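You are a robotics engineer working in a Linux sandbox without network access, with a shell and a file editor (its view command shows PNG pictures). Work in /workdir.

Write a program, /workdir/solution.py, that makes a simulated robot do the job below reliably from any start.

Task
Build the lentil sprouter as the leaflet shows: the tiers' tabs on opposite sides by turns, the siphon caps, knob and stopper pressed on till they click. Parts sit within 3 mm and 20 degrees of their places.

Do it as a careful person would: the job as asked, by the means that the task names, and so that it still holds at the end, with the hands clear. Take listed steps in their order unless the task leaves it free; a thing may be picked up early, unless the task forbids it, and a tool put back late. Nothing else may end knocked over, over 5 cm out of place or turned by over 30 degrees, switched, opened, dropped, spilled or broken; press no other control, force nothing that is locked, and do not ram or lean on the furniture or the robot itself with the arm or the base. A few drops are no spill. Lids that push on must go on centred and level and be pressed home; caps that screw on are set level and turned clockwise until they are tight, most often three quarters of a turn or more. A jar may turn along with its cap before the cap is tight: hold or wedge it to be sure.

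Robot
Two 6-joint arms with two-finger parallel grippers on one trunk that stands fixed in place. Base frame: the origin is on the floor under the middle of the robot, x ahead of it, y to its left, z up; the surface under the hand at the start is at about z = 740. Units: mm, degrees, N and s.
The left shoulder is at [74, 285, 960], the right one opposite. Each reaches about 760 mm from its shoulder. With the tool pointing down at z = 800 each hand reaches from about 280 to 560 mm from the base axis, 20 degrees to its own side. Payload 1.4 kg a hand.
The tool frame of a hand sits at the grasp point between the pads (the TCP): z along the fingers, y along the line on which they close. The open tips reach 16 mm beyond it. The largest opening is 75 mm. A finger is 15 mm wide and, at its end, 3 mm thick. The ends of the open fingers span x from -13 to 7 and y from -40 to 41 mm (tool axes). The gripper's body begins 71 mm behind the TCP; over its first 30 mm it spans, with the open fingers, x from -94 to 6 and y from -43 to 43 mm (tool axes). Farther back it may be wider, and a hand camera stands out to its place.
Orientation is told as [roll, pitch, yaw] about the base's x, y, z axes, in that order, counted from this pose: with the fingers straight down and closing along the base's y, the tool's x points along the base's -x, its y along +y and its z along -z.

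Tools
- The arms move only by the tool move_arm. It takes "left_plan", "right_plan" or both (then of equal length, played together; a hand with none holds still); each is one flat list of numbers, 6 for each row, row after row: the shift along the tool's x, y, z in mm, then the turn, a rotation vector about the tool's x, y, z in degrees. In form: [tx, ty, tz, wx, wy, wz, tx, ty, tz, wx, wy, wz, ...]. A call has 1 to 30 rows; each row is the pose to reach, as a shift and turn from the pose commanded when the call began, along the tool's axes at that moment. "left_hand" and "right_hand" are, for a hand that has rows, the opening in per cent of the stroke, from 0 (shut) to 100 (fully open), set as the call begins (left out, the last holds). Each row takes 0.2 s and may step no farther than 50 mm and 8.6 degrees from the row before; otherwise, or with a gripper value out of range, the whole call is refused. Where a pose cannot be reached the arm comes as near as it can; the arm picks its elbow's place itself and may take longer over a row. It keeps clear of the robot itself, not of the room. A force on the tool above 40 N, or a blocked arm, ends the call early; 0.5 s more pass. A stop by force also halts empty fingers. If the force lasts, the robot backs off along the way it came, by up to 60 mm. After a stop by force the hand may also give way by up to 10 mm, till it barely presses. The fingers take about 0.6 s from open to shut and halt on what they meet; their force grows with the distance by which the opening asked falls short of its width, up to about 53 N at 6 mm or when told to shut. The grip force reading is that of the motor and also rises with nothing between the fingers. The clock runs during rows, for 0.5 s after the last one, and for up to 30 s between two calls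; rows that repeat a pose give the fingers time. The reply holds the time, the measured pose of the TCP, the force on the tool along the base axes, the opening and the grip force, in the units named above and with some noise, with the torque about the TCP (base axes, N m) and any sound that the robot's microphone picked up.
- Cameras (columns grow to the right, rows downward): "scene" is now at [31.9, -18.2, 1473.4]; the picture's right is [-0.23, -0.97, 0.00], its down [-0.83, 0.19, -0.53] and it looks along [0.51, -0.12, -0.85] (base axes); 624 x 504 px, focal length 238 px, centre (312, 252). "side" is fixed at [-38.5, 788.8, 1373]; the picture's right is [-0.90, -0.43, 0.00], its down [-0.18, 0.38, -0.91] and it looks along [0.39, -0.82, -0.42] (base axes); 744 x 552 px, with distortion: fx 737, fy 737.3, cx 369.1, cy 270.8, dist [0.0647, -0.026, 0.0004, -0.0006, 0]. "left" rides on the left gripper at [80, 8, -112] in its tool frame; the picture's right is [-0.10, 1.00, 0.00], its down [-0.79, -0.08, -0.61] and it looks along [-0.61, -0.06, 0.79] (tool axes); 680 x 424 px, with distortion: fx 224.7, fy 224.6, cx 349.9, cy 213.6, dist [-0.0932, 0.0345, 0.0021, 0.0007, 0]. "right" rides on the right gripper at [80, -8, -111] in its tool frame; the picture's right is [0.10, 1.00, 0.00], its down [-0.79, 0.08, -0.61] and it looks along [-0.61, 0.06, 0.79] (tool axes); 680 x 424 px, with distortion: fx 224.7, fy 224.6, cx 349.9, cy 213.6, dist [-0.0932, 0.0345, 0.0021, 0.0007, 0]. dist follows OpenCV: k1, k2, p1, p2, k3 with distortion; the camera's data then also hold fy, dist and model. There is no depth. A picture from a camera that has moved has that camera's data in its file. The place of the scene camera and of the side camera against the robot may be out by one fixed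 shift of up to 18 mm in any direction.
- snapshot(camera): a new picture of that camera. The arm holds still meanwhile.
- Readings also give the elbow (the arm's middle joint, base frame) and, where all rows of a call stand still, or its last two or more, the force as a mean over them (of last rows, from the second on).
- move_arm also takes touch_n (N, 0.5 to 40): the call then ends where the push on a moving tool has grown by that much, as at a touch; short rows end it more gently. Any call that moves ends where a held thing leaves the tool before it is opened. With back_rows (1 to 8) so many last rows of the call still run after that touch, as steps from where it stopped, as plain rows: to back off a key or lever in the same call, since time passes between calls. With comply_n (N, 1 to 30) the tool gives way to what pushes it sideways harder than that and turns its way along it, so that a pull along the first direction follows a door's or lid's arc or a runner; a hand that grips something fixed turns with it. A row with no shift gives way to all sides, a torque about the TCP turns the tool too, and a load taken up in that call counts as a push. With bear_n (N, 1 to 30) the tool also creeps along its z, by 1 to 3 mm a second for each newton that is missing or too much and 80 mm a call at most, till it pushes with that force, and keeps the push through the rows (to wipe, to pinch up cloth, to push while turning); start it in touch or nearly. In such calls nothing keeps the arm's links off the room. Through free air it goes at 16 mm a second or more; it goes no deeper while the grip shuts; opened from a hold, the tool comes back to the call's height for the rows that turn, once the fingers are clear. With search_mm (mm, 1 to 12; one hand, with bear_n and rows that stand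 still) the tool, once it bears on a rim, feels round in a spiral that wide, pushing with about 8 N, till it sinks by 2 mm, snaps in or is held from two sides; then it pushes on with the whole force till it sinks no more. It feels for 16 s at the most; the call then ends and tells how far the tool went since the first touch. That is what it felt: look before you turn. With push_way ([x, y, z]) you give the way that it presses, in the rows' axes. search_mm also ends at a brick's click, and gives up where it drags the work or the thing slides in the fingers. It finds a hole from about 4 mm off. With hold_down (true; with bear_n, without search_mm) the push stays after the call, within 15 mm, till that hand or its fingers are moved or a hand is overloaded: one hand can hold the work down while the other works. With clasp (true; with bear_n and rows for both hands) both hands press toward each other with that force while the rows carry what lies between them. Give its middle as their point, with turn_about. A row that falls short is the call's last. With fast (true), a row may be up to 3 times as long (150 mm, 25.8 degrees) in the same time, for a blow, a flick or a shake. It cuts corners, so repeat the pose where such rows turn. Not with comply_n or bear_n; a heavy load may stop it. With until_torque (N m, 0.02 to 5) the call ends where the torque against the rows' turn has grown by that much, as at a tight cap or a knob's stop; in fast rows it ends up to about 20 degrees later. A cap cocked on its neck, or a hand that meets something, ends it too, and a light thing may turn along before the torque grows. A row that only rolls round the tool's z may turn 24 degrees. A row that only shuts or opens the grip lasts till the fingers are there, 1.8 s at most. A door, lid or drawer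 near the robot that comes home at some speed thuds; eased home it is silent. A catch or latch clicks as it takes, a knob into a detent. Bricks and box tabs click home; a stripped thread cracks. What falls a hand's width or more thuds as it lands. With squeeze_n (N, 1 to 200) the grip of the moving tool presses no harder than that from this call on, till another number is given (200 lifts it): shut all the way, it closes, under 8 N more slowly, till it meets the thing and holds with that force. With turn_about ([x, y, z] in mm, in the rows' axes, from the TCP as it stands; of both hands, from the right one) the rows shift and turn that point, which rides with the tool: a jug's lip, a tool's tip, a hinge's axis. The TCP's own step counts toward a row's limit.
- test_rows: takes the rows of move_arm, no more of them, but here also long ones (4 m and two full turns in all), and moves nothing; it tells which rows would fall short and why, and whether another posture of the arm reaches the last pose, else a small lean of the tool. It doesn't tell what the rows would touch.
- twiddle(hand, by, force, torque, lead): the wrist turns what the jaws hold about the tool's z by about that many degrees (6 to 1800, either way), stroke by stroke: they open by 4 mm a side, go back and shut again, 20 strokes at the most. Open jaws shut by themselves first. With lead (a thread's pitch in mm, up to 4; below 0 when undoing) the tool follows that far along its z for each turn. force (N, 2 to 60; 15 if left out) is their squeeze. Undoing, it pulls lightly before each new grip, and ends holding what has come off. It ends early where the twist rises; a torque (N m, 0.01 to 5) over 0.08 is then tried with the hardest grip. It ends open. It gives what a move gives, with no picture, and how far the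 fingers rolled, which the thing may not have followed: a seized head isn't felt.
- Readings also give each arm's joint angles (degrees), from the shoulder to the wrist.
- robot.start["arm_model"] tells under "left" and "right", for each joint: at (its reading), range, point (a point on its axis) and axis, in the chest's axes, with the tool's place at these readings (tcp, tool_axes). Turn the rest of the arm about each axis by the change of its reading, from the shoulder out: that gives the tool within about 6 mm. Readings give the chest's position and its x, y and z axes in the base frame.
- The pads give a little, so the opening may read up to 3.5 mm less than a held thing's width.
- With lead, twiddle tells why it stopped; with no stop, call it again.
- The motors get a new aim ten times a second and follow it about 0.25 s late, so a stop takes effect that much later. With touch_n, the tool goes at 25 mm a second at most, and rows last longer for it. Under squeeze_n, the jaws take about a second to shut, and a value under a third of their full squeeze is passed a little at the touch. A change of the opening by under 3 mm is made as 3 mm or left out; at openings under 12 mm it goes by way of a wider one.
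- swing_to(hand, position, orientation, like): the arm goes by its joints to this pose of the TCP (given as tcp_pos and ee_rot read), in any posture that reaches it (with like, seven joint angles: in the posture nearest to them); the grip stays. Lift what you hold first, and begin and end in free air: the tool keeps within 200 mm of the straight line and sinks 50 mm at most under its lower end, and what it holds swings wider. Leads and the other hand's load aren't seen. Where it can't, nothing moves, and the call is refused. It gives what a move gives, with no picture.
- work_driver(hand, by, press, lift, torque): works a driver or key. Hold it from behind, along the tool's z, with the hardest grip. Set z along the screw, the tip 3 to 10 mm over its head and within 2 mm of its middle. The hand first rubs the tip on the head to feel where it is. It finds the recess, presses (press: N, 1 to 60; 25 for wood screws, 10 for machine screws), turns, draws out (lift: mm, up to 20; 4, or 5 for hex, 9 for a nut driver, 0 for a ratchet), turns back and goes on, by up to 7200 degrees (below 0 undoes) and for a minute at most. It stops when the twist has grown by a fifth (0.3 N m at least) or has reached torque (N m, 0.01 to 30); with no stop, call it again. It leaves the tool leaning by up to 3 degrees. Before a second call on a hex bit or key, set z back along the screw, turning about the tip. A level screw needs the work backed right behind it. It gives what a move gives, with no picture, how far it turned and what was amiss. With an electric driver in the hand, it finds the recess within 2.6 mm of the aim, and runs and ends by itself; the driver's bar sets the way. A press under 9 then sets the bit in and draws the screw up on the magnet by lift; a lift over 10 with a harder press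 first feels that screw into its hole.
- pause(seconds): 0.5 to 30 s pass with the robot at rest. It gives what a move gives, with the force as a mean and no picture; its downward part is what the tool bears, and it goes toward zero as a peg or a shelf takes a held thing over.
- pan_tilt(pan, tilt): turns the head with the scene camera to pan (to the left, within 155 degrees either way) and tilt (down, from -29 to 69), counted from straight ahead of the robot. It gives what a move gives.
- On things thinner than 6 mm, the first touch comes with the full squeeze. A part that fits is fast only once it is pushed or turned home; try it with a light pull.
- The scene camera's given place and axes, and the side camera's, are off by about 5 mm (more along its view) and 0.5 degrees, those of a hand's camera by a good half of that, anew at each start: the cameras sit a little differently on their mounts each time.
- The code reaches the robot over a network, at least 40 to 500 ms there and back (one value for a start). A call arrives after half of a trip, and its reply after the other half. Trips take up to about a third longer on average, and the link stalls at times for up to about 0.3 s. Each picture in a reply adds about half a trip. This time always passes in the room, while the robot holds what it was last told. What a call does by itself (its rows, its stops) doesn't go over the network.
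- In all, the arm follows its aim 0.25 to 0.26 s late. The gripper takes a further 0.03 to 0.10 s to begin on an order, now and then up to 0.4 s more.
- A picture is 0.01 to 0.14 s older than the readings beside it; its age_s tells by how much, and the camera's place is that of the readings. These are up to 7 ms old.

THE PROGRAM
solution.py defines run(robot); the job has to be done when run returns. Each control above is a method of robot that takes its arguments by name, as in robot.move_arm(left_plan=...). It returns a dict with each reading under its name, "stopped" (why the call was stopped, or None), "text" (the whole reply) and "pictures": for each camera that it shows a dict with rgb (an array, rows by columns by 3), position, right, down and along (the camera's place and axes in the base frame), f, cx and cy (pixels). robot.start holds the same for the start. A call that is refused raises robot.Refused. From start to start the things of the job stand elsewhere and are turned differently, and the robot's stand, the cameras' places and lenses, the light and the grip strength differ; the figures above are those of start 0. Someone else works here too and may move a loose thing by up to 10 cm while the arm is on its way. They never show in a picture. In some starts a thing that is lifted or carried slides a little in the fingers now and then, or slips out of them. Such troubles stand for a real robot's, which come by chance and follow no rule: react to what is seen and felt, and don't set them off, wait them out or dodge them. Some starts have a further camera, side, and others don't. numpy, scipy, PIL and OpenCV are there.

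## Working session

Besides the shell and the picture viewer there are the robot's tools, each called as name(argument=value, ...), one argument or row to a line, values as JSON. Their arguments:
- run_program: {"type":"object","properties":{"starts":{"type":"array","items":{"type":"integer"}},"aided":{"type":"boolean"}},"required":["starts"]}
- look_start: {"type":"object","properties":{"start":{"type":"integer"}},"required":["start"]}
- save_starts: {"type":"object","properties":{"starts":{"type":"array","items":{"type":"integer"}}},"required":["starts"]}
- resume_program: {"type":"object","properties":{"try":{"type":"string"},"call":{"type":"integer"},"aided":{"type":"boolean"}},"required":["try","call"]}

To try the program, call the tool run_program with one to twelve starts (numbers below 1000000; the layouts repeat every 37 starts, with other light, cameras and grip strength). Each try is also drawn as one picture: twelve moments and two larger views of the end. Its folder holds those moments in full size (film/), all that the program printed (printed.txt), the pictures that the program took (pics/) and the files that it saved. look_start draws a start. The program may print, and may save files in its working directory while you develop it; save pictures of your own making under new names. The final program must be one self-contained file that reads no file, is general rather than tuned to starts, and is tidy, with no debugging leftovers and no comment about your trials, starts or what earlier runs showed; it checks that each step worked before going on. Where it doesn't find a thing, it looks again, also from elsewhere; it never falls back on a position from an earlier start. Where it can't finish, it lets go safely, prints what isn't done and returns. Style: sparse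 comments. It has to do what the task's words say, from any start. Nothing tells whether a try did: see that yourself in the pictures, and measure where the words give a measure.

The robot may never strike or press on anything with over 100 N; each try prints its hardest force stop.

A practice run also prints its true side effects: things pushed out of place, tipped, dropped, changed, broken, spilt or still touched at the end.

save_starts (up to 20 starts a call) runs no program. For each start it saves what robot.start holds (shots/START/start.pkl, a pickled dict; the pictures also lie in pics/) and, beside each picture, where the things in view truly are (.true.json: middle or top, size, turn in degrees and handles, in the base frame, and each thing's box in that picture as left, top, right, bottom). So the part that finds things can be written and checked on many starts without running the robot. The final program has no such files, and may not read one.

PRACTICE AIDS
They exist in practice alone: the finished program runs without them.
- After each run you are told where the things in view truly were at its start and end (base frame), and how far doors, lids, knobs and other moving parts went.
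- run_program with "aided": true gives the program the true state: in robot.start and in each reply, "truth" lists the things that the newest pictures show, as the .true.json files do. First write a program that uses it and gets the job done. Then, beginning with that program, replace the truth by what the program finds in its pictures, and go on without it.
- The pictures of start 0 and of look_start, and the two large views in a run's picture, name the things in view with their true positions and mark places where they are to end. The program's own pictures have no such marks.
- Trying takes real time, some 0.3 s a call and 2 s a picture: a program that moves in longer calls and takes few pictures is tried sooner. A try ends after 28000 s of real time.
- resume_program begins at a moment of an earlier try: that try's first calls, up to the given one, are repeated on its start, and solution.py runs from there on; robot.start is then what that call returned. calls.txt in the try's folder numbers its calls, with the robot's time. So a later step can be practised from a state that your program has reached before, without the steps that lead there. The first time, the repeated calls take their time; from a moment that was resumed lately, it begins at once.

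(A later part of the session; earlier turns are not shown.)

```bash
cd /workdir; cat src/f_eyes.py
```

```text
# ---------------------------------------------------------------- moving about and looking

# Middles and half sizes of the plate that carries the arms and of the arms' own feet.
BODY = np.array([((40, 0, 875), (132, 435, 20)), ((60, 300, 920), (60, 60, 40)), ((60, -300, 920), (60, 60, 40))])
# Where to look first: share of the way from right to left, depth on the table, swing and lean of the hand.
SURVEY = [(0.15, 150, 15, -10), (0.3, 260, 50, 20), (0.5, 140, -30, -10), (0.85, 160, -45, 0), (0.7, 280, 10, 25),
          (0.55, 130, 55, -10)]


class Workcell:
    def __init__(self, robot):
        self.robot = robot
        self.arms = [Arm(robot, 'right'), Arm(robot, 'left')]
        self.main, self.active = None, self.arms[0]
        self.calibration = Calibration(self.arms)
        self.room = Room()
        self.bowl, self.lid = Part('bowl', BOWL, 'white'), Part('lid', LID, 'white')
        self.tiers = [Part(colour + ' tier', TIER, colour) for colour in ('green', 'yellow', 'orange')]
        self.caps = [Part('siphon cap', CAP, 'red') for _ in range(3)]
        self.knob, self.stopper = Part('knob', KNOB, 'wood'), Part('stopper', STOPPER, 'blue')
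        self.parts = [self.bowl, *self.tiers, self.lid, *self.caps, self.knob, self.stopper]
        self.stack = [self.bowl]
        self.last_goal, self.bad_goals = None, []

    def standing(self):
        return [part for part in self.parts if part.mark]

    def clearance(self, arm, poses, gap, ignore=(), load=None):
        """The least room round the hand and its load at each pose; the table counts as farther than it is."""
        points, radii = arm.balls(poses, gap)
        if load is not None:
            points = np.concatenate([points, carry(poses, load)], -2)
            radii = np.append(radii, np.zeros(len(load)))
        room = np.minimum(self.room.distance(points), points[..., 2] - TABLE + np.where(radii < 2, 8, 3))
        for middle, half in BODY:
            room = np.minimum(room, norm(np.maximum(np.abs(points - middle) - half, 0)))
        for part in self.standing():
            near = norm(points - part.middle) < part.kind.radius + 110
            if part not in ignore and near.any():
                room[near] = np.minimum(room[near], part.distance(points[near]))
        for other in self.arms:
            if other is not arm:
                centres, sizes = other.balls(other.pose, other.gap)
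                for centre, size in zip(centres[-30::2], sizes[-30::2]):
                    room = np.minimum(room, norm(points - centre) - size - 40)
        return (room - radii).min(-1)

    def travel(self, arm, goal, gap=None, then=None):
        """Takes the hand to goal by a roomy way, if it can go on from there to then."""
        arm.wobble = np.eye(4)
        self.last_goal = goal if then is None else then
        for _ in range(3):
            ends = arm.joints(np.array([goal] if then is None else [goal, then]))
            if not np.isfinite(ends).all():
                raise Failed('a pose is out of reach')
            paths = self.plan(arm, ends[0], max(arm.gap, gap or 0))
            path = next((path for path in paths if arm.admits(np.vstack([path[::2], ends[1:]]))), None)
            if path is None:
                raise Failed('there is no free way for the hand')
            if arm.follow(path, gap):
                return
            self.rise(arm, 20)
        raise Failed('the arm is held up on its way')

    def plan(self, arm, end, gap):
        """Paths of joint readings, best first. Each has three waypoints, which are varied while room is lacking."""
        start, load = arm.q, carry(arm.grip, arm.held.kind.hull) if arm.held else None
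        blend = np.maximum(1 - np.abs(np.linspace(0, 4, 49)[:, None] - np.arange(5)), 0)

        def judge(routes):
            paths = blend @ routes
            poses = arm.pose_at(paths)
            room = self.clearance(arm, poses, gap, load=load)
            length = np.cumsum(norm(np.diff(origin(poses), axis=1)) + np.abs(np.diff(paths, axis=1)).max(-1), 1)
            length = np.pad(length, ((0, 0), (1, 0)))
            wanted = np.minimum(room[:, :1] + length / 3, room[:, -1:] + (length[:, -1:] - length) / 3)
            lack = np.maximum(np.minimum(wanted, 25) - room, 0)
            cramp = np.maximum(min(joint_room(routes[0, ::4]).min(), 3) - joint_room(routes).min(1), 0)
            worst = (lack * np.where(room < 8, 2, 1)).max(1) + 3 * cramp
            return length[:, -1] + 30 * worst + 30 * lack.mean(1), worst

        routes = np.array([[start, *waypoints, end] for waypoints in self.waypoints(arm, start, end)])
        routes = routes[np.isfinite(routes).all((1, 2))]
        costs, lacks = judge(routes)
        random = np.random.default_rng(0)
        for size in np.geomspace(16, 3, 16):
            if lacks[np.argmin(costs)] < 4:
                break
            trials = routes[np.argsort(costs)[random.geometric(0.25, 32).clip(1, len(costs)) - 1]]
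            change = random.normal(size=(32, 3, 6)) * (random.random((32, 3, 1)) < 0.6) + random.normal(size=(32, 1, 6))
            trials[:, 1:4] += change * size * [0.5, 0.5, 0.7, 1, 1, 1.5] * (random.random((32, 1, 6)) < 0.6)
            trials[:, 1:4] = np.clip(trials[:, 1:4], JOINT_LOW + 4, JOINT_HIGH - 4)
            routes, costs, lacks = map(np.concatenate, zip((routes, costs, lacks), (trials, *judge(trials))))
        order = np.argsort(costs)
        log('travel', arm.name, origin(arm.pose_at(end)), end, 'cost %.0f lack %.0f of %d' % (costs[order[0]], lacks[order[0]], len(costs)))  # dev
        order = order[lacks[order] < 20]
        return blend @ routes[order[np.unique(np.geomspace(1, len(order), 6).astype(int)) - 1]] if len(order) else []

    @staticmethod
    def rise(arm, height):
        """Straight up, or as far as the arm's reach allows."""
        for goal in lifted(arm.pose, height * np.array([1, 0.6, 0.3])):
            if arm.room(goal) > -6:
                return arm.go(goal, 8)

    @staticmethod
    def waypoints(arm, start, end):
        def raised(q, by, back):
            poses = lifted(shift(*np.outer(-heading(q[0]), back + np.array([0, 25, 50, 80]))) @ arm.pose_at(q), by)
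            reached = arm.room(poses) > 3
            return arm.joints(poses[np.argmax(reached)]) if reached.any() else q + [0, -by / 6, 0, 0, 0, 0]

        yield np.linspace(start, end, 5)[1:4]
        for by, back in ((30, 0), (70, 0), (120, 0), (70, 70), (190, 0), (150, 90)):
            first, middle, last = (raised(q, by, back) for q in (start, (start + end) / 2, end))
            yield (start + middle) / 2, middle, (middle + end) / 2
            yield np.linspace(first, end, 4)[:3]
            yield np.linspace(start, last, 4)[1:]
            yield np.linspace(first, last, 3)
        for reach in (230, 320):
            q = (start + end) / 2
            high = arm.joints(tool_pose(origin(arm.base) + reach * heading(q[0]) + [0, 0, 70], q[0] - q[5], 10))
            yield raised(start, 60, 0), high, raised(end, 60, 0)

    def park(self, arm):
        yaws, leans = grid(arm.side * np.arange(-20, 61, 10.0), (0, 10))
        poses = tool_pose(origin(arm.base) + 175 * heading(yaws) + [0, 0, 60], yaws, leans)
        room = np.minimum(self.clearance(arm, poses, STROKE), 70) + arm.side * yaws / 20 - leans / 10
        self.travel(arm, poses[np.argmax(room - 200 * (arm.room(poses) < 1))], None if arm.held else STROKE)

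    def cover(self, view, part=None):
        """Marks what the hand, its load and the parts in front of part hide in a view."""
        view.hidden[:] = 0
        arm = getattr(view, 'arm', None)
        if arm:
            tool = view.pose @ inverse(from_twist(arm.errors[12:]) @ arm.mount)
            pieces = [finger_piece(k, side, view.gap) for k in range(4) for side in (-1, 1)]
            pieces += [np.column_stack(grid((-94, 7), (-45, 45), (-66, -100))),
                       np.column_stack(grid((-70, -14), (-30, 30), (-90, -150)))]
            if arm.held and arm.held is not part:
                pieces.append(carry(arm.grip, arm.held.kind.body))
            for piece in pieces:
                view.hide(carry(tool, piece), 10 if not arm.calibrated else 2 if part is arm.held else 4)
        if part is None or not part.mark:
            return
        eye = origin(view.pose)
        for other in self.standing():
            beneath = other.ground < part.ground - 5
            if other is not part and not beneath and norm(other.middle - eye) < norm(part.middle - eye):
                view.hide(other.body(), 3)
            if other.kind is TIER and other.turn_known and (other is part or not beneath):
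                view.hide(carry(other.pose, TAB), 2)

    def in_view(self, view, part):
        """How much of a part's outline a view shows; none if it is far off or seen too much from the side."""
        away = part.middle - origin(view.pose)
        distance = norm(away)
        steep = -away[2] - part.kind.height / 2 > distance * (0.25 if part.kind.big else 0.1)
        if not steep or distance > (620 if part.kind.big else 400) or norm(view.flat(part.middle)) > 1.6:
            return 0.0
        self.cover(view, part)
        return view.shows(view.pixels(view.outline(part.body(), 40)[0])).mean()

    def sight(self, view, part):
        """Fits a part where it was or, failing that, near by; gives the fit and where it started from, or None."""
        rough, good = not view.arm.calibrated, 0.55 if part.kind.big else 0.72
        fit = None if rough else fit_part(view, part, part.pose, (5, 5, 3))
        if fit and fit.quality > good and fit.shown > 0.35 and (fit.quality > 0.75 or norm(fit.shift) < 5):
            return fit, np.zeros(3)
        if part in self.stack[:-1]:
            return None
        others = [other.middle for other in self.standing()
                  if other.colour == part.colour and other is not part and abs(other.ground - part.ground) < 20]
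        ground = 'table' if part.on_table else None
        for score, place in best_places([view], part, part.spot, 70 if rough else 130, ground, 4):
            if score > 0.55 and all(norm((place - other)[:2]) > part.kind.radius + 4 for other in others):
                start = place - part.spot
                fit = fit_part(view, part, shift(*start) @ part.pose, (12, 12, 12 if rough else 2), (10, 7, 4, 2.5, 2.5))
                return (fit, start) if fit.quality > (good if rough else 0.75) and fit.shown > 0.35 else None
        return None

    def displace(self, part, by):
        """Notes that a part has been moved, and with it the whole stack if it is on that."""
        along = [other for other in self.standing() if other.built] if part.built else [part]
        for other in along:
            other.put(shift(*by[:2]) @ other.pose, (30, 30, 0.2 if other.on_table else 0.5))
        part.turn_known = part.built and part.turn_known

    @staticmethod
    def bare_at(view, part):
        pixels = view.pixels(part.middle + np.vstack([circle(part.kind.radius * share, 0, 16) for share in (0.2, 0.5)]))
        return (view.match('table', pixels) > 0.4).mean()

    def look(self, arm):
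        view = arm.snapshot()
        view.pose = arm.camera(view.q, arm.errors)
        arm.wobble = np.eye(4)
        self.measure(view)
        return view

    def measure(self, view):
        """Measures the parts in a view, notices if one has been moved, and refines the arm's errors."""
        arm = view.arm
        fits, moved, gone = {}, {}, []
        for part in self.standing():
            buried = part in self.stack[1:-1] or (part.built and not part.kind.big)
            shown = 0 if buried or not (part.kind.big or arm.calibrated) else self.in_view(view, part)
            fit, start = shown > 0.4 and self.sight(view, part) or (None, None)
            if shown > 0.4: log('    sight %-12s d %.0f shown %.2f' % (part.name, norm(part.middle - origin(view.pose)), shown), *([] if not fit else ['q %.2f' % fit.quality, start + fit.shift]))  # dev
            if fit:
                miss = start + fit.free_shift
                slack = 2 + norm(part.middle - origin(view.pose)) / 100
                if not arm.calibrated or miss @ np.linalg.solve(fit.covariance + slack ** 2 * np.eye(3), miss) < 9:
                    fits[part] = fit, part.mark.point + miss
                elif part not in self.stack[:-1]:
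                    fits[part], moved[part] = (fit, part.mark.point + miss), start + fit.shift
            elif shown > 0.8 and arm.calibrated and not part.built and self.bare_at(view, part) > 0.8:
                gone.append(part)
        if moved or gone: log('    MOVED', [(p.name, v) for p, v in moved.items()], 'GONE', [p.name for p in gone], 'of', len(fits))  # dev
        if len(moved) > 1 and len(moved) >= len(fits) - 1:
            # When all things seem to have moved, it is the picture that is off.
            return self.cover(view)
        for part in gone:
            part.mark = None
        for part, by in moved.items():
            self.displace(part, by)
        for part, (fit, _) in fits.items():
            part.seen = view
            if isinstance(fit, SpotFit):
                part.attitude = turn(Z, bearing((fit.motion @ part.attitude)[:3, 0]))
        seen = [(part.mark, point, fit.covariance) for part, (fit, point) in fits.items()]
        if seen:
            self.calibration.add(view, seen)
            self.calibration.solve()
            wobble = from_twist(view.sighting['wobble'])
            view.pose = arm.camera(view.q, arm.errors) @ wobble
            mount = from_twist(arm.errors[12:]) @ arm.mount
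            arm.wobble = mount @ wobble @ inverse(mount)
            log('  look', arm.name, len(seen), 'wobble', view.sighting['wobble'], 'miss', view.sighting['miss'])  # dev
        self.cover(view)

    def scene(self):
        picture = self.robot.snapshot(camera='scene')['pictures']['scene']
        return View(picture, table_tint(picture['rgb']))

    def get_bearings(self):
        """Finds the table and the big parts from the head, with the arms out of the way."""
        picture = self.robot.start['pictures']['scene']
        self.room.carve(View(picture, table_tint(picture['rgb'])), 1300)
        self.room.find_table()
        self.room.assume(100, self.room.front + 350)
        for arm in self.arms:
            self.park(arm)
        pan, tilt = self.robot.start['head pan, tilt']
        for aside in (0, 20, -20):
            if aside:
                self.robot.pan_tilt(pan=pan + aside, tilt=tilt)
            view = self.scene()
            self.room.carve(view, 1300)
            self.room.find_table()
            self.find([view], self.parts[:5])
            if all(part.mark for part in self.parts[:5]):
                break
        if not self.bowl.mark:
            raise Failed('the bowl is not in sight')
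        self.room.assume(70, self.bowl.middle @ heading(self.room.depth) + 120)

    def grounds(self, part):
        """Where a loose part may have got to: the middle, radius and colour of each place."""
        room, top = self.room, self.stack[-1]
        yield heading(room.depth) * (room.front + 200) + heading(room.depth + 90) * (room.ends[0] + 330) + [0, 0, TABLE], 480, 'table'
        if part.last_spot is None:
            return
        if not part.kind.big:
            for other in self.standing():
                if other.kind.big and other not in self.stack[:-1] and other.upright:
                    yield other.mark.point + [0, 0, other.kind.floor], 48, other.colour
        elif top.built and top.kind.wall:
            yield top.mark.point + [0, 0, top.kind.height - NEST], 45, None

    def find(self, views, parts):
        """Looks all over the table, and in what stands on it, for those of the parts whose place is not known."""
        for part in parts:
            if part.mark:
                continue
            best = (0.5, None)
            for score, foot in [place for ground in self.grounds(part) for place in best_places(views, part, *ground, 6)]:
                taken = any(norm((foot - other.middle)[:2]) < other.kind.radius + part.kind.radius - 4
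                            and other.ground > foot[2] - 3 for other in self.standing())
                if taken or score < 0.5 or not self.room.on_table(foot, -15):
                    continue
                misfit, pose = (0, shift(*foot)) if part.kind.big else self.posture(views, part, foot)
                log('  find', part.name, '%.2f %.2f' % (score, misfit), foot)  # dev
                if score - misfit / 2 > best[0]:
                    best = (score - misfit / 2, pose)
            if best[1] is not None:
                part.tumbled = part.last_spot is not None
                part.put(best[1], (30, 30, 0.2 if best[1][2, 3] < TABLE + 20 else 1.5))
                part.turn_known = False

    def posture(self, views, part, foot):
        """Whether a small part stands or lies at foot, and which way: the misfit (0 to 1) and the pose."""
        kind = part.kind
        views = [view for view in views if view.shows(view.pixels(foot + circle(20, 10, 8))).all()
                 and norm(view.flat(foot)) < 1.3]
        views = sorted(views, key=lambda view: norm(foot - origin(view.pose)))[:3]
        if not views:
            return 0.5, shift(*foot)

        def lying(yaw):
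            return resting(kind, foot, yaw, 90)

        def trial(pose):
            fits = [Fit(view, [carry(pose, kind.body)], part.colour, [6, 6, 0.5], (6, 3, 2.5), 40) for view in views]
            return np.mean([fit.misfit for fit in fits]), shift(*np.median([fit.shift for fit in fits], 0) * [1, 1, 0]) @ pose

        standing = trial(shift(*foot))
        if standing[0] < 0.1 and len(views) > 1:
            return standing
        if kind is STOPPER:
            standing = min(standing, trial(resting(kind, foot, 0, 180)), key=lambda result: result[0])
        yaw = min(np.arange(0, 360 if kind is STOPPER else 180, 15.0), key=lambda yaw: trial(lying(yaw))[0])
        fallen = min((trial(lying(yaw + more)) for more in (-8, -4, 0, 4, 8)), key=lambda result: result[0])
        log('  posture', part.name, foot, 'standing %.2f lying %.2f' % (standing[0], fallen[0]), bearing(fallen[1][:3, 2]))  # dev
        return standing if standing[0] < fallen[0] + (0 if kind is CAP else 0.15) else fallen

    def tab_at(self, view, part, yaws):
        """How much the view shows a tier's tab, beyond its outline, at each of these turns."""
        self.cover(view)
        view.hide(part.body(), 2)
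        poses = shift(*part.mark.point) @ turn(Z, yaws)
        middle, left, right = (view.pixels(carry(poses, np.column_stack(grid((62, 66, 70), [y], (18, 24, 31)))))
                               for y in (0, 19, -19))
        beside = np.minimum(*(view.match(part.colour, side) * view.shows(side) for side in (left, right)))
        return ((view.match(part.colour, middle) - beside) * view.shows(middle)).mean(1)

    def find_turn(self, view, part):
        """Finds a tier's or the lid's turn from its tab and the dark hole of its pipe or neck; gives the hole."""
        x, z, radius = part.kind.hole
        yaws = np.arange(0, 360, 1.5)
        poses = shift(*part.mark.point) @ turn(Z, yaws)
        tab = self.tab_at(view, part, yaws) if part.kind is TIER else 0 * yaws
        self.cover(view, part)
        light = np.ptp(view.smooth, axis=-1) if part.kind is TIER else view.smooth.max(-1)
        inner = view.pixels(carry(poses, circle(0.45 * radius, z, 6, x)))
        outer = view.pixels(carry(poses, circle(radius + 1.6, z, 12, x)))
        ring = np.percentile(view.sample(light, outer), 35, axis=1)
        hole = np.log((ring + 0.05) / (view.sample(light, inner).mean(1) + 0.05)) * view.shows(outer).all(1)
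        strength = part.turns = 0.7 * part.turns + hole + 0.6 * ndimage.gaussian_filter1d(tab, 1.5, mode='wrap')
        best = np.argmax(strength - 9 * part.built * (np.abs(wrap(yaws - part.yaw)) > 25))
        rival = strength[np.abs(wrap(yaws - yaws[best])) > 20].max()
        spot = origin(poses[best] @ shift(x, 0, z))
        for _ in range(3 if hole[best] > 0.22 else 0):
            patch = spot + np.vstack([circle(k * (radius + 1.2) / 5, 0, 6 * k) for k in range(1, 6)])
            values = view.sample(light, view.pixels(patch))
            weight = np.maximum((values.min() + np.percentile(values[-30:], 35)) / 2 - values, 0) + 1e-9
            spot = weight @ patch / weight.sum()
        offset = spot - part.mark.point
        log('    turn', part.name, 'd %.0f strength %.2f hole %.2f tab %.2f rival %.2f yaw %.1f -> %.1f r %.1f' % (norm(spot - origin(view.pose)), strength[best], hole[best], tab[best], rival, wrap(yaws[best]), bearing(offset), norm(offset[:2])))  # dev
        if strength[best] < max(0.22, 1.8 * rival) or abs(norm(offset[:2]) - x) > radius:
            return None
        part.attitude, part.turn_known = turn(Z, bearing(offset)), True
        if part.kind is LID:
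            fit = SpotFit(view, part.pose, VENTS, (3, 3, 2))
            if fit.quality > 0.7:
                part.attitude = turn(Z, bearing((fit.motion @ part.attitude)[:3, 0]))
        return spot

    def right_way(self, view, part):
        """Evidence, from -1 to 1, that a small part's top and foot are not the other way round."""
        kind, eye = part.kind, origin(view.pose)
        self.cover(view, part)
        if kind is STOPPER:
            misfits = [fit_part(view, part, pose, (6, 6, 1)).misfit for pose in (part.pose, part.flipped)]
            log('    end', part.middle, 'misfits', misfits)  # dev
            return np.clip((misfits[1] - misfits[0]) / 0.1, -1, 1)
        # Caps and the knob have a bore in the foot, which is darker than its rim.
        facing = part.attitude[:3, 2] @ (eye - part.middle) / norm(eye - part.middle)
        faces = part.pose @ shift(*grid((-1, 0, 1), (-1, 0, 1), [kind.height * (facing > 0)]))
        bore, rim = (view.pixels(carry(faces, circle(share * kind.radius, 0, 16))) for share in (0.2, 0.73))
        width = abs(facing) * 2 * kind.radius * view.focal[0] / norm(eye - part.middle)
        if width < 6 or not view.shows(rim).all():
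            return 0.0
        light = view.rgb.max(-1) + 1e-3
        ratio = (view.sample(light, bore).mean(1) / np.percentile(view.sample(light, rim), 30, axis=1)).min()
        log('    end', part.middle, 'facing %.2f width %.1f ratio %.2f' % (facing, width, ratio))  # dev
        return np.sign(facing) * np.clip(np.log(ratio / 0.77) / 0.17, -1, 1) * min(width / 10, 1)

    def viewpoints(self, arm, target, distances, aims=(14,)):
        """Tool poses whose camera sees target at an angle aim off the fingers' direction, and their traits."""
        towards = bearing(target - origin(arm.base))
        swing, lean, distance, aim = grid(np.arange(-90, 91, 15), np.arange(-20, 46, 10), distances, aims)
        ahead = distance[:, None] * turn(Y, -aim)[:, :3, 2] + origin(arm.mount) * [1, 0, 1]
        poses = tool_pose(target, towards + swing, lean) @ shift(*-ahead.T)
        keep = arm.room(poses) > 4
        poses = poses[keep]
        load = carry(arm.grip, arm.held.kind.hull) if arm.held else None
        room = self.clearance(arm, poses, STROKE, load=load) if len(poses) else np.zeros(0)
        return poses, distance[keep], swing[keep], lean[keep], room

    def survey(self, arm):
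        """Pictures from several sides, which calibrate the arm and show what stands where."""
        ahead, left = heading(self.room.depth), heading(self.room.depth + 90)
        places = np.array([part.middle for part in self.standing() if part.kind.big])
        low, high = (places @ left).min(), (places @ left).max()
        views = []
        for share, depth, swing_wish, lean_wish in SURVEY:
            target = (low + share * (high - low)) * left + (self.room.front + depth) * ahead + [0, 0, TABLE]
            poses, distance, swing, lean, room = self.viewpoints(arm, target, (300, 350, 400, 460, 530), (14, 25, 38))
            merit = np.minimum(room, 40) * 4 - distance / 4 - np.abs(lean - lean_wish) * 1.5 - np.abs(swing - swing_wish)
            if len(poses) and room[np.argmax(merit)] > 25:
                self.travel(arm, poses[np.argmax(merit)], STROKE)
                views.append(self.look(arm))
        if not arm.calibrated:
            if not arm.measure_mount(views):
                raise Failed('the fingertips cannot be made out')
            self.calibration.solve(6)
            arm.calibrated = True
            for _ in range(2):
                self.review(views)
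        return views

    def review(self, views):
        """Measures earlier views anew with what is known by now."""
        for view in views:
            stale = getattr(view, 'sighting', None)
            self.calibration.sightings = [other for other in self.calibration.sightings if other is not stale]
            view.pose = view.arm.camera(view.q, view.arm.errors)
            self.measure(view)
```

```bash
cd /workdir; cat src/g_hands.py
```

```text
# ---------------------------------------------------------------- handling

RISE = 40.0
TURNS = np.arange(-180, 180, 10.0)


def pinch(top, yaw, lean, depth):
    """The tool pose whose fingertips lie about the plumb line through top and reach down by depth."""
    pose = tool_pose(top, yaw, lean) @ shift(0, 0, 3 - TIP)
    return lifted(pose, top[..., 2] - depth - carry(pose, finger_piece(0, 1, 0))[..., 2].min(-1))


def holds(part):
    """The ways to take a part as it stands or lies, as tool poses in its own axes."""
    kind = part.kind
    if part.upright:
        yaw, lean, side = grid(TURNS, np.arange(-5, 56, 5), (-1, 1) if kind.wall else (0,))
        top = np.array([0, 0, kind.hold_top])
        if kind.wall:
            # The flat pads have to lie evenly on the curved wall.
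            back = (kind.hold_depth - 6) / 2 * (np.tan(np.radians(42 - lean)) - np.tan(np.radians(lean)))
            top = top + (side * (kind.wall + 1.7))[:, None] * heading(yaw + 90) - back[:, None] * heading(yaw)
        return pinch(top, yaw, lean, kind.hold_depth)
    if not part.lying:
        return inverse(part.pose) @ pinch(part.mark.point, *grid(TURNS, np.arange(-30, 56, 5)), kind.height - 6)
    way, skew, lean = grid((0, 90, 180, 270), (0, 10, -10, 20, -20), np.arange(-30, 49, 6))
    along = bearing(part.attitude[:3, 2]) + skew
    top = part.middle + (1.5 * (way % 180 == 0))[:, None] * heading(along)
    keep = (way % 180 == 0) | (lean % 12 == 0) & (lean > -10)
    return (inverse(part.pose) @ pinch(top, along + way, lean, kind.radius - 1.5))[keep]


def squared(part, tool):
    """The pose of a part once it is gripped: the pads turn a lying one into line."""
    skew = wrap(4 * (bearing(tool[..., :3, 1]) - bearing(part.attitude[:3, 2]))) / 4
    return shift(*part.middle) @ turn(Z, skew * part.lying) @ shift(*-part.middle) @ part.pose


class Handler(Workcell):
    def use(self, arm):
        if self.active is not arm:
            self.park(self.active)
            self.active = arm
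        if not arm.calibrated:
            self.survey(arm)

    def inspect(self, arm, part):
        """Close looks until it is known how the part lies and is turned."""
        tried, trust = [], 2.0 if part.kind is STOPPER and part.upright and not part.tumbled else 0.0
        for attempt in range(4):
            poses, distance, swing, lean, room = self.viewpoints(arm, part.middle, (200, 230, 260, 300, 350), (8, 16))
            if not len(poses):
                break
            merit = np.minimum(room, 25) * 6 - distance / 2 - np.abs(swing) / 5 - self.bad_luck(poses)
            if part.upright and not (part.kind is STOPPER and part.tumbled):
                merit -= np.maximum(lean, 10)
            else:
                facing = (origin(poses @ arm.mount) - part.middle) @ part.attitude[:3, 2] / distance
                merit -= 150 * np.abs(np.abs(facing) - 0.7)
            for earlier in tried:
                merit += np.minimum(np.abs(swing - earlier), 45) * 2
            tried.append(swing[np.argmax(merit)])
            self.travel(arm, poses[np.argmax(merit)], None if arm.held or arm.gap > 20 else STROKE)
            view = self.look(arm)
            if not part.mark:
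                return False
            if part.seen is not view:
                continue
            if not part.kind.big:
                trust += self.right_way(view, part)
                if trust < 0:
                    part.put(part.flipped, (2, 2, 0.2))
                trust = abs(trust)
                if trust > 0.6 - 0.15 * attempt:
                    return True
            elif part.built or not part.kind.hole or self.find_turn(view, part) is not None:
                return True
        return False

    def look_over(self, arm, target):
        """Two steep views of a place, from different sides."""
        views = []
        for swing_wish in (-35, 35):
            poses, distance, swing, lean, room = self.viewpoints(arm, target, (210, 250, 300, 350), (8, 16))
            if len(poses):
                merit = np.minimum(room, 25) * 6 - distance / 2 - np.abs(swing - swing_wish) - 2 * np.maximum(lean, 5)
                self.travel(arm, poses[np.argmax(merit - self.bad_luck(poses))], STROKE)
                views.append(self.look(arm))
        return views

    def locate(self, part):
        arm, top = self.main, self.stack[-1]
        self.use(arm)
        for _ in range(3):
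            if part.mark and self.inspect(arm, part):
                return
            part.mark = None
            views = self.look_over(arm, top.middle) if top.built else []
            if part.last_spot is not None and norm((part.last_spot - top.middle)[:2]) > 60:
                views += self.look_over(arm, np.append(part.last_spot[:2], TABLE))
            self.find(views + self.survey(arm), [other for other in self.parts if not other.built])
        raise Failed(f'the {part.name} is not to be found')

    def bad_luck(self, poses):
        """A cost for poses like those at which something went wrong."""
        cost = np.zeros(len(poses))
        for goal in self.bad_goals:
            near = norm(origin(poses - goal)) < 40
            cost += 60 * near * (np.trace(poses[:, :3, :3] @ goal[:3, :3].T, axis1=1, axis2=2) > 1 + 2 * np.cos(0.4))
        return cost

    def rate(self, arm, poses, part):
        """How easily the hand takes or leaves a part at each tool pose; minus infinity where it can't."""
        keys = np.round(1000 * poses.reshape(-1, 16) + 0.123).astype(int)
        _, first, spread = np.unique(keys, axis=0, return_index=True, return_inverse=True)
        unique = poses.reshape(-1, 4, 4)[first]
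        merit = np.full(len(unique), -np.inf)
        reach = arm.room(unique, lifted(unique, RISE))
        for batch in np.array_split(np.flatnonzero(reach > 0), 1 + len(unique) // 1000):
            if len(batch):
                room = np.min([self.clearance(arm, lifted(unique[batch], height), gap, [part]) for height, gap in
                               ((0, part.kind.width), (0, part.kind.opening), (RISE / 2, part.kind.opening))], 0)
                merit[batch] = np.where(room > 1.5, 60 * np.log(np.clip(room, 1, 14)), -np.inf)
                merit[batch] += 20 * np.log(np.minimum(reach[batch], 15) + 2)
        merit -= self.bad_luck(unique)
        return merit[spread.ravel()].reshape(poses.shape[:-2])

    def choose(self, arm, part, targets, costs):
        """The best hold by which the part can be taken and left at one of the targets, and its merit."""
        ways = holds(part)
        picks = part.pose @ ways
        own = part.distance(carry(picks, hand_balls(part.kind.opening)[0])) - hand_balls(part.kind.opening)[1]
        merit = self.rate(arm, picks, part) + np.where(own.min(-1) > 2, 8 * np.minimum(own.min(-1), 5), -np.inf)
        ways, merit = ways[np.isfinite(merit)], merit[np.isfinite(merit)]
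        if not len(ways):
            return -np.inf, None
        lean = -np.degrees(np.arcsin(np.clip(ways[:, 2, 0], -1, 1)))
        merit -= part.upright * np.abs(lean - 12) * (0.4 if part.kind.big else 1.0)
        grips = inverse(squared(part, part.pose @ ways)) @ part.pose @ ways
        merit -= 3 * norm(to_twist(inverse(grips) @ ways)[:, 3:])
        total = merit + self.rate(arm, targets[:, None] @ grips, part) - costs[:, None]
        target, way = np.unravel_index(np.argmax(total), total.shape)
        log('choose', arm.name, part.name, len(ways), 'merit %.0f of %.0f, cost %.0f' % (merit[way], total.max(), costs[target]), 'lean %.0f' % -np.degrees(np.arcsin((part.pose @ ways[way])[2, 0])), arm.joints(part.pose @ ways[way]), arm.joints(targets[target] @ ways[way]))  # dev
        return total.max(), ways[way]

    def take(self, arm, part, hold):
        kind, planned = part.kind, part.pose
        self.travel(arm, lifted(planned @ hold, RISE), kind.opening, then=planned @ hold)
        for height in (kind.hold_depth + 5, 0):
            self.look(arm)
            if not part.mark or norm(origin(part.pose - planned)) > 8:
                raise Failed(f'the {part.name} has been moved')
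            goal = shift(*origin(part.pose - planned)) @ lifted(planned @ hold, height)
            arm.lower(goal, pace=6)
            if norm(origin(arm.pose - goal)) > 1.5:
                arm.lower(goal)
            if arm.pose[2, 3] > goal[2, 3] + 4:
                raise Failed(f'something is in the way of the {part.name}')
        self.look(arm)
        if not part.mark:
            raise Failed(f'the {part.name} has been moved')
        pose = squared(part, arm.pose)
        arm.set_gap(0, 4)
        if not kind.width / 2 < arm.gap < (kind.height if abs(hold[2, 1]) > 0.7 else kind.width) + 3:
            raise Failed(f'the fingers missed the {part.name}')
        arm.held, arm.grip = part, inverse(arm.pose) @ pose
        arm.grip[1, 3] = inverse(hold)[1, 3] if kind.wall else -arm.grip[1, 2] * kind.height / 2
        part.mark, part.built = None, False
        log('grip', part.name, to_twist(hold @ arm.grip))  # dev
        self.rise(arm, RISE)

    def aim(self, arm, targets, costs):
        """The best of the targets for the part in the hand."""
        merit = self.rate(arm, targets @ inverse(arm.grip), arm.held) - costs
        if not np.isfinite(merit.max()):
            raise Failed(f'there is no way to put the {arm.held.name} down')
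        return targets[np.argmax(merit)]

    def measure_load(self, arm, view):
        """Where the part truly hangs in the fingers."""
        part = arm.held
        self.cover(view, part)
        pose = arm.pose @ arm.grip
        if part.kind is TIER:
            view.hide(carry(pose, TAB), 3)
        if part.kind.big:
            fit = fit_part(view, part, pose, (3, 3, 5, 1.5, 1.5), (12, 8, 5, 2.5, 2.5))
        else:
            # Only the ends are of use: the flanks lie against the fingers or mirror what is below.
            across = arm.pose[:3, 1]
            fit = Fit(view, [carry(pose, part.kind.body)], part.colour, (0.5, 0.5, 5), (10, 6, 3, 2.5), 80,
                      usable=lambda points: np.abs((points - origin(pose)) @ across) < 0.55 * part.kind.radius)
        log('  held', part.name, type(fit).__name__, 'shown %.2f q %.2f' % (fit.shown, fit.quality), fit.shift, fit.tilt)  # dev
        if fit.quality > (0.5 if part.kind.big else 0.7):
            arm.grip = inverse(arm.pose) @ fit.motion @ pose

    def let_go(self, arm):
        part, pose = arm.held, arm.pose @ arm.grip
        arm.set_gap(part.kind.opening, 4)
        arm.held = None
        return pose

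    def sites(self, part, count=8):
        """Free places on the table that the main arm reaches with ease."""
        spots = self.room.cells[::3, ::3].reshape(-1, 3) + [0, 0, 6]
        reach = norm((spots - origin(self.main.base))[:, :2])
        spots = spots[(reach > 220) & (reach < 560) & self.room.on_table(spots, part.kind.radius + 30)]
        free = np.min([self.room.distance(spots)] + [other.distance(spots) for other in self.standing()
                                                      if other is not part], 0) - part.kind.radius
        merit = np.minimum(free, 90) - np.abs(norm((spots - origin(self.main.base))[:, :2]) - 350) / 3
        merit[free < 15] = -np.inf
        sites = []
        while len(sites) < count and np.isfinite(merit.max()):
            sites.append((*spots[np.argmax(merit), :2], TABLE, merit.max()))
            merit[norm(spots - spots[np.argmax(merit)]) < 45] = -np.inf
        return np.reshape(sites, (-1, 4))

    def table_targets(self, part, upright):
        """Poses on the table, with their costs; a lying part is to be stood up, or else laid to suit that."""
        sites = self.sites(part)
        if not len(sites):
            raise Failed('there is no free place on the table')
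        index, yaw, tilt = grid(range(len(sites)), TURNS, (0,) if upright else (12, 18, 24, 90, 105, 120))
        sites = sites[index.astype(int)]
        outward = bearing(sites[:, :3] - origin(self.main.base))
        costs = 2 * tilt - sites[:, 3] / 2 + (tilt > 45) * (120 + 2 * np.abs(wrap(yaw + 180 - outward)))
        return resting(part.kind, sites, yaw, tilt), costs

    def set_down(self, arm, target):
        part = arm.held
        self.travel(arm, lifted(target @ inverse(arm.grip), RISE), then=target @ inverse(arm.grip))
        self.look(arm)
        tool = target @ inverse(arm.grip)
        arm.go(lifted(tool, 22))
        arm.lower(lifted(tool, -12), 4, 2)
        log('set down', origin(arm.pose @ arm.grip - target)); side(self, part.name)  # dev
        if arm.pose[2, 3] > tool[2, 3] + 12:
            raise Failed(f'something is in the way under the {part.name}')
        pose = self.let_go(arm)
        middle, axis = origin(pose @ shift(z=part.kind.height / 2)), pose[:3, 2]
        if axis[2] > 0.8:
            part.put(shift(*pose[:2, 3], TABLE) @ turn(Z, bearing(pose[:3, 0])))
        else:
            part.put(resting(part.kind, np.append(middle[:2], TABLE), bearing(axis), 90))
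        self.rise(arm, RISE)
        side(self, part.name)  # dev

    def rearrange(self, part):
        """Stands a part up, or moves it to where the main arm can work with it."""
        targets, costs = self.table_targets(part, part.upright)
        for arm in sorted(self.arms, key=lambda arm: arm is not self.main):
            merit, hold = self.choose(arm, part, targets, costs)
            if np.isfinite(merit):
                self.use(arm)
                self.take(arm, part, hold)
                return self.set_down(arm, self.aim(arm, targets, costs))
        raise Failed(f'neither hand can take the {part.name}')

    def fetch(self, part, seats, costs):
        """Takes a part into the main hand so that it can be left at one of the seats on the stack.

        Where that can't be done as the part lies, it is only rearranged, and this gives False.
        """
        if part.upright:
            merit, hold = self.choose(self.main, part, shift(*self.stack[-1].mark.point) @ seats, costs)
            if np.isfinite(merit):
                self.take(self.main, part, hold)
                return True
        self.rearrange(part)
        return False
```

```bash
cd /workdir; cat src/h_build.py; cat dev/x7.py; cat dev/mk.py
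```

```text
# ---------------------------------------------------------------- the job

TRIES = 6
# Push fits: where the foot of the part enters (x, z on what takes it), and how far it then sinks.
FITS = {CAP: (24.0, 29.5, 19.5), KNOB: (0.0, 24.0, 14.0), STOPPER: (35.0, 20.5, 9.0)}


class Builder(Handler):
    def __init__(self, robot):
        super().__init__(robot)
        self.done, self.troubles, self.doubts = 0, 0, []

    def take_stock(self):
        self.get_bearings()
        self.main = self.active = min(self.arms, key=lambda arm: norm(self.bowl.middle - origin(arm.base)))
        views = self.survey(self.main)
        self.find(views, self.parts)
        self.review(views)
        self.room.heights[:] = np.inf
        for view in views:
            self.room.carve(view, 800)
        self.room.find_table()
        self.room.update(self.parts)
        for part in self.parts[1:5]:
            for view in views if part.mark else ():
                self.find_turn(view, part)

    def prospects(self, spot):
        """How well each loose part could be taken in its turn, with the stack growing at spot."""
        merits = {}
        for part, height in zip(self.parts[1:], (50, 86, 122, 158, 158, 158, 158, 182, 200)):
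            self.parts[0] = Part('stack', Kind(66, height, [(66, 0)], (0, 0, 0)), None)
            self.parts[0].put(shift(*spot))
            if part.mark and not part.built:
                merits[part] = np.clip(self.rate(self.main, part.pose @ holds(part), part).max(), 0, 190)
        self.parts[0] = self.bowl
        return merits

    def make_room(self):
        """Moves away the parts that the stack would shut in as it grows."""
        for part, merit in self.prospects(self.bowl.spot).items():
            if merit < 130 and part.mark and self.rate(self.main, part.pose @ holds(part), part).max() > merit + 30:
                log('make room', part.name, merit)  # dev
                self.locate(part)
                self.rearrange(part)

    def place_bowl(self):
        """Brings the bowl nearer if it stands where the arm is too stretched for fine work."""
        arm, bowl = self.main, self.bowl
        self.locate(bowl)

        def strain(spot):
            return 1.5 * max(norm((spot - origin(arm.base))[:2]) - 460, 0)

        def worth(spot):
            return sum(self.prospects(spot).values()) - strain(spot)

        if strain(bowl.spot) > 100:
            spots = self.sites(bowl)[:, :3]
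            gains = np.array([worth(spot) for spot in spots]) - worth(bowl.spot)
            log('bowl sites', spots, gains)  # dev
            if (gains > 60).any():
                targets, costs = shift(*spots[gains > 60].T) @ bowl.attitude, -gains[gains > 60]
                merit, hold = self.choose(arm, bowl, targets, costs)
                if np.isfinite(merit):
                    self.take(arm, bowl, hold)
                    self.set_down(arm, self.aim(arm, targets, costs))
                    self.locate(bowl)
        bowl.built = True

    def hover(self, seats, costs, back=0.0):
        """Holds the load over the best of the seats on the stack's top part, and sees that this is still there."""
        arm, top = self.main, self.stack[-1]
        for _ in range(3):
            before = shift(*top.mark.point)
            seat = self.aim(arm, before @ seats, costs)
            tool = seat @ inverse(arm.grip)
            above = lifted(shift(*-back * heading(bearing(tool[:3, 0]))) @ tool, RISE)
            self.travel(arm, above, then=tool)
            view = self.look(arm)
            if top.seen is not view:
                if not self.inspect(arm, top):
                    raise Failed(f'the {top.name} is not in sight')
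                if norm(top.mark.point - origin(before)) < 3:
                    self.travel(arm, above, then=tool)
                    view = self.look(arm)
            if norm(top.mark.point - origin(before)) < 8:
                self.measure_load(arm, view)
                return shift(*top.mark.point) @ inverse(before) @ seat, view
        raise Failed('the stack does not stay in its place')

    def find_way_in(self, entry, sink, play):
        """Pokes about entry, always where the opening is likeliest to be, until the held part sinks in."""
        arm = self.main
        arm.clicked = False
        offsets = np.column_stack(grid(np.arange(-7, 7.1, 0.5), np.arange(-7, 7.1, 0.5), [0]))
        chance = np.exp(-norm(offsets) / 1.2)
        covers = norm(offsets[:, None] - offsets) < play
        for attempt in range(12):
            goal = shift(*offsets[np.argmax(covers @ chance)]) @ entry @ inverse(arm.grip)
            for height in (13, 8, 4):
                if height < arm.pose[2, 3] - goal[2, 3] + 4:
                    arm.go(lifted(goal, height), 6)
            arm.lower(lifted(goal, -sink - 3), 4, 2)
            reached = origin(arm.pose @ arm.grip - entry)
            if -4 < reached[2] < -0.8 and not arm.held.kind.big:
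                arm.lower(lifted(arm.pose, -sink - 3), 10, 2)
                reached = origin(arm.pose @ arm.grip - entry)
            log('poke', offsets[np.argmax(covers @ chance)], reached)  # dev
            if reached[2] < (min(attempt / 2 - 2.5, -1) if arm.held.kind.big else -4.5) or arm.clicked:
                return
            chance *= 1 - 0.85 * (norm((offsets - reached)[:, :2]) < play)
            arm.go(lifted(arm.pose, max(9 - reached[2], 5)))
        raise Failed(f'the {arm.held.name} does not go in')

    def straighten(self, middle):
        """Nested parts have play: slides the top one, whose middle this is, toward the bowl's axis."""
        arm = self.main
        way = (self.bowl.mark.point - middle) * [1, 1, 0]
        goal = shift(*way * min(1, 3 / (norm(way) + 1e-9))) @ arm.pose
        for _ in range(3):
            if norm(origin(arm.pose - goal)[:2]) > 0.7:
                arm.go(goal)
        log('straighten', way, origin(arm.pose - goal))  # dev

    def is_nested(self, part, seat):
        if norm(part.mark.point - origin(seat)) > 10:
            return False
        self.cover(part.seen, part)
        fit = fit_part(part.seen, part, part.pose, (3, 3, 3, 3, 3))
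        miss = origin(fit.motion @ part.pose - seat)
        log('nested', miss, 'tilt', fit.tilt, 'q %.2f' % fit.quality, 'yaw %.1f of %.1f' % (part.yaw, bearing(seat[:3, 0]))); side(self, part.name, self.stack[-1].name, 'bowl')  # dev
        return norm(fit.tilt) < 2 and norm(miss) < 4.5 and abs(wrap(part.yaw - bearing(seat[:3, 0]))) < 7

    def stack_on(self, part):
        arm, beneath = self.main, self.stack[-1]
        yaw = self.room.depth - 90 if beneath is self.bowl else beneath.yaw + (0 if part is self.lid else 180)
        place = shift(z=beneath.kind.height - NEST) @ turn(Z, yaw)
        # Where the wrist can't turn far enough, the part is set on at another turn and taken again.
        seats, costs = place @ turn(Z, TURNS), np.where(TURNS == 0, 0, 100 + np.abs(TURNS))
        if not self.troubles:
            self.make_room()
        for _ in range(7):
            self.locate(part)
            if self.is_nested(part, shift(*beneath.mark.point) @ place):
                part.built = True
                return self.stack.append(part)
            if self.fetch(part, seats, costs):
                seat, _ = self.hover(seats, costs)
                save_state(self, 'over_' + part.name.split()[0])  # dev
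                self.find_way_in(lifted(seat, NEST), NEST, 2.0)
                self.straighten(origin(arm.pose @ arm.grip))
                seat[:2, 3] = self.let_go(arm)[:2, 3]
                part.put(seat, (3, 3, 0.5))
                self.rise(arm, RISE)
        raise Failed(f'the {part.name} does not sit right')

    def press_on(self, part):
        base = self.stack[-1]
        x, z, sink = FITS[part.kind]
        for _ in range(7):
            self.locate(part)
            if part.upright and not part.on_table and norm((part.mark.point - origin(base.pose @ shift(x)))[:2]) < 4.5:
                if not any(self.press_top(part) for _ in range(3)):
                    self.doubts.append(f'the {part.name} was pressed hard, but no click was heard')
                part.built = True
            elif self.fetch(part, base.attitude @ shift(x, 0, z - sink) @ turn(Z, TURNS), 0 * TURNS):
                self.push_in(part)
            if part.built:
                side(self, part.name, base.name)  # dev
                return
        raise Failed(f'the {part.name} does not click on')

    def push_in(self, part):
        arm, base = self.main, self.stack[-1]
        x, z, sink = FITS[part.kind]
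        seat, view = self.hover(base.attitude @ shift(x, 0, z - sink) @ turn(Z, TURNS), 0 * TURNS, 8)
        hole = self.find_turn(view, base) if part.kind is CAP else None
        entry = lifted(seat, sink)
        log('entry', None if hole is None else hole - origin(base.pose @ shift(x, 0, z)))  # dev
        entry[:3, 3] = origin(base.pose @ shift(x, 0, z)) if hole is None else hole
        self.entry = entry; save_state(self, 'over_' + part.name.split()[-1])  # dev
        self.find_way_in(entry, sink, 1.5)
        if not arm.clicked:
            arm.push(30, sink)
        log('pushed', arm.clicked, origin(arm.pose @ arm.grip - entry))  # dev
        part.built = arm.clicked
        if part.built:
            self.straighten(base.mark.point + origin(arm.pose @ arm.grip - entry))
        slid = (self.let_go(arm) - entry)[:3, 3] * [1, 1, 0]
        base.put(base.pose, (2, 2, 0.4))
        part.put(shift(*slid - [0, 0, sink]) @ entry, (3, 3, 3))
        self.rise(arm, RISE)

    def press_top(self, part):
        """Presses a part home with the shut fingertips; tells whether it clicked."""
        arm, top = self.main, origin(part.pose @ shift(z=part.kind.height))
        yaw, lean = grid(TURNS, np.arange(0, 51, 5))
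        poses = tool_pose(top, yaw, lean) @ shift(-1 + 5.5 * ramp(lean, 0, 5), 0, -TIP)
        goal = poses[np.argmax(self.rate(arm, poses, part) - lean)]
        self.travel(arm, lifted(goal, RISE), 0, then=goal)
        self.look(arm)
        arm.go(lifted(goal, 20))
        arm.clicked = False
        arm.lower(lifted(goal, -12), 4, 2)
        arm.push(36, 20)
        log('pressed top', arm.clicked, origin(arm.pose - goal))  # dev
        arm.go(lifted(arm.pose, 30), 8)
        return arm.clicked

    def add_cap(self):
        """Takes a cap that has gone astray first, lest it be built in, or else one that the stack will get in the way of."""
        def leisure(cap):
            return norm(cap.spot - self.bowl.spot) - 40 * cap.lying - 1000 * (not cap.on_table) if cap.mark else -np.inf

        self.press_on(min((cap for cap in self.caps if not cap.built), key=leisure))

    def free_hand(self):
        """Backs off from what the hand was doing, and puts down what it holds."""
        arm = self.active
        if not arm.held and arm.gap < 30:
            arm.set_gap(30)
        if self.clearance(arm, arm.pose, arm.gap) < 25 or arm.pose[2, 3] < TABLE + 90:
            self.rise(arm, RISE)
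        if arm.held:
            upright = (arm.pose @ arm.grip)[2, 2] > 0.9
            self.set_down(arm, self.aim(arm, *self.table_targets(arm.held, upright)))

    def withdraw(self):
        self.free_hand()
        self.park(self.active)

    def persist(self, step):
        """Tries a step until it works; False if it doesn't."""
        for self.troubles in range(TRIES):
            try:
                if self.troubles:
                    self.free_hand()
                step()
                return True
            except (Failed, ValueError, cv2.error) as trouble:
                print(f'Trouble: {trouble}.')
                log('TROUBLE', trouble, '' if isinstance(trouble, Failed) else traceback.format_exc()); side(self, *[p.name for p in self.parts if not p.mark], 'xx')  # dev
                if self.last_goal is not None:
                    self.bad_goals.append(self.last_goal)
        return False

    def steps(self):
        yield 'finding the parts', self.take_stock
        yield 'placing the bowl', self.place_bowl
        for tier in self.tiers:
            yield f'stacking the {tier.name}', partial(self.stack_on, tier)
            yield f'pressing a cap into the {tier.name}', self.add_cap
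        yield 'putting the lid on', partial(self.stack_on, self.lid)
        for part in self.knob, self.stopper:
            yield f'pressing the {part.name} on', partial(self.press_on, part)

    def build(self):
        names, steps = zip(*self.steps())
        while self.done < len(steps) and self.persist(steps[self.done]):
            log('DONE', names[self.done])  # dev
            self.done += 1
            save_state(self, 'done%d' % self.done)  # dev
        if not self.persist(self.withdraw):
            print('The hand could not be drawn back.')
        for doubt in self.doubts:
            print(f'Not sure: {doubt}.')
        print('Not done: ' + ', '.join(names[self.done:]) + '.' if self.done < len(steps) else 'The sprouter is built.')
def main(robot):
    Builder(robot).build()
def run(robot): dev_run(robot, main)
# mk.py main.py | final : builds ../solution.py
import glob,sys,re
src=''.join(open(f).read() for f in sorted(glob.glob('/workdir/src/[a-y]_*.py')))
if sys.argv[1]=='final':
    src=''.join(l for l in src.splitlines(True) if not l.rstrip().endswith('# dev'))+'\n\ndef run(robot):\n    Builder(robot).build()\n'
else:
    src+=open('/workdir/dev/hooks.py').read()+open(sys.argv[1]).read()
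compile(src,'solution.py','exec')
open('/workdir/solution.py','w').write(src)
```

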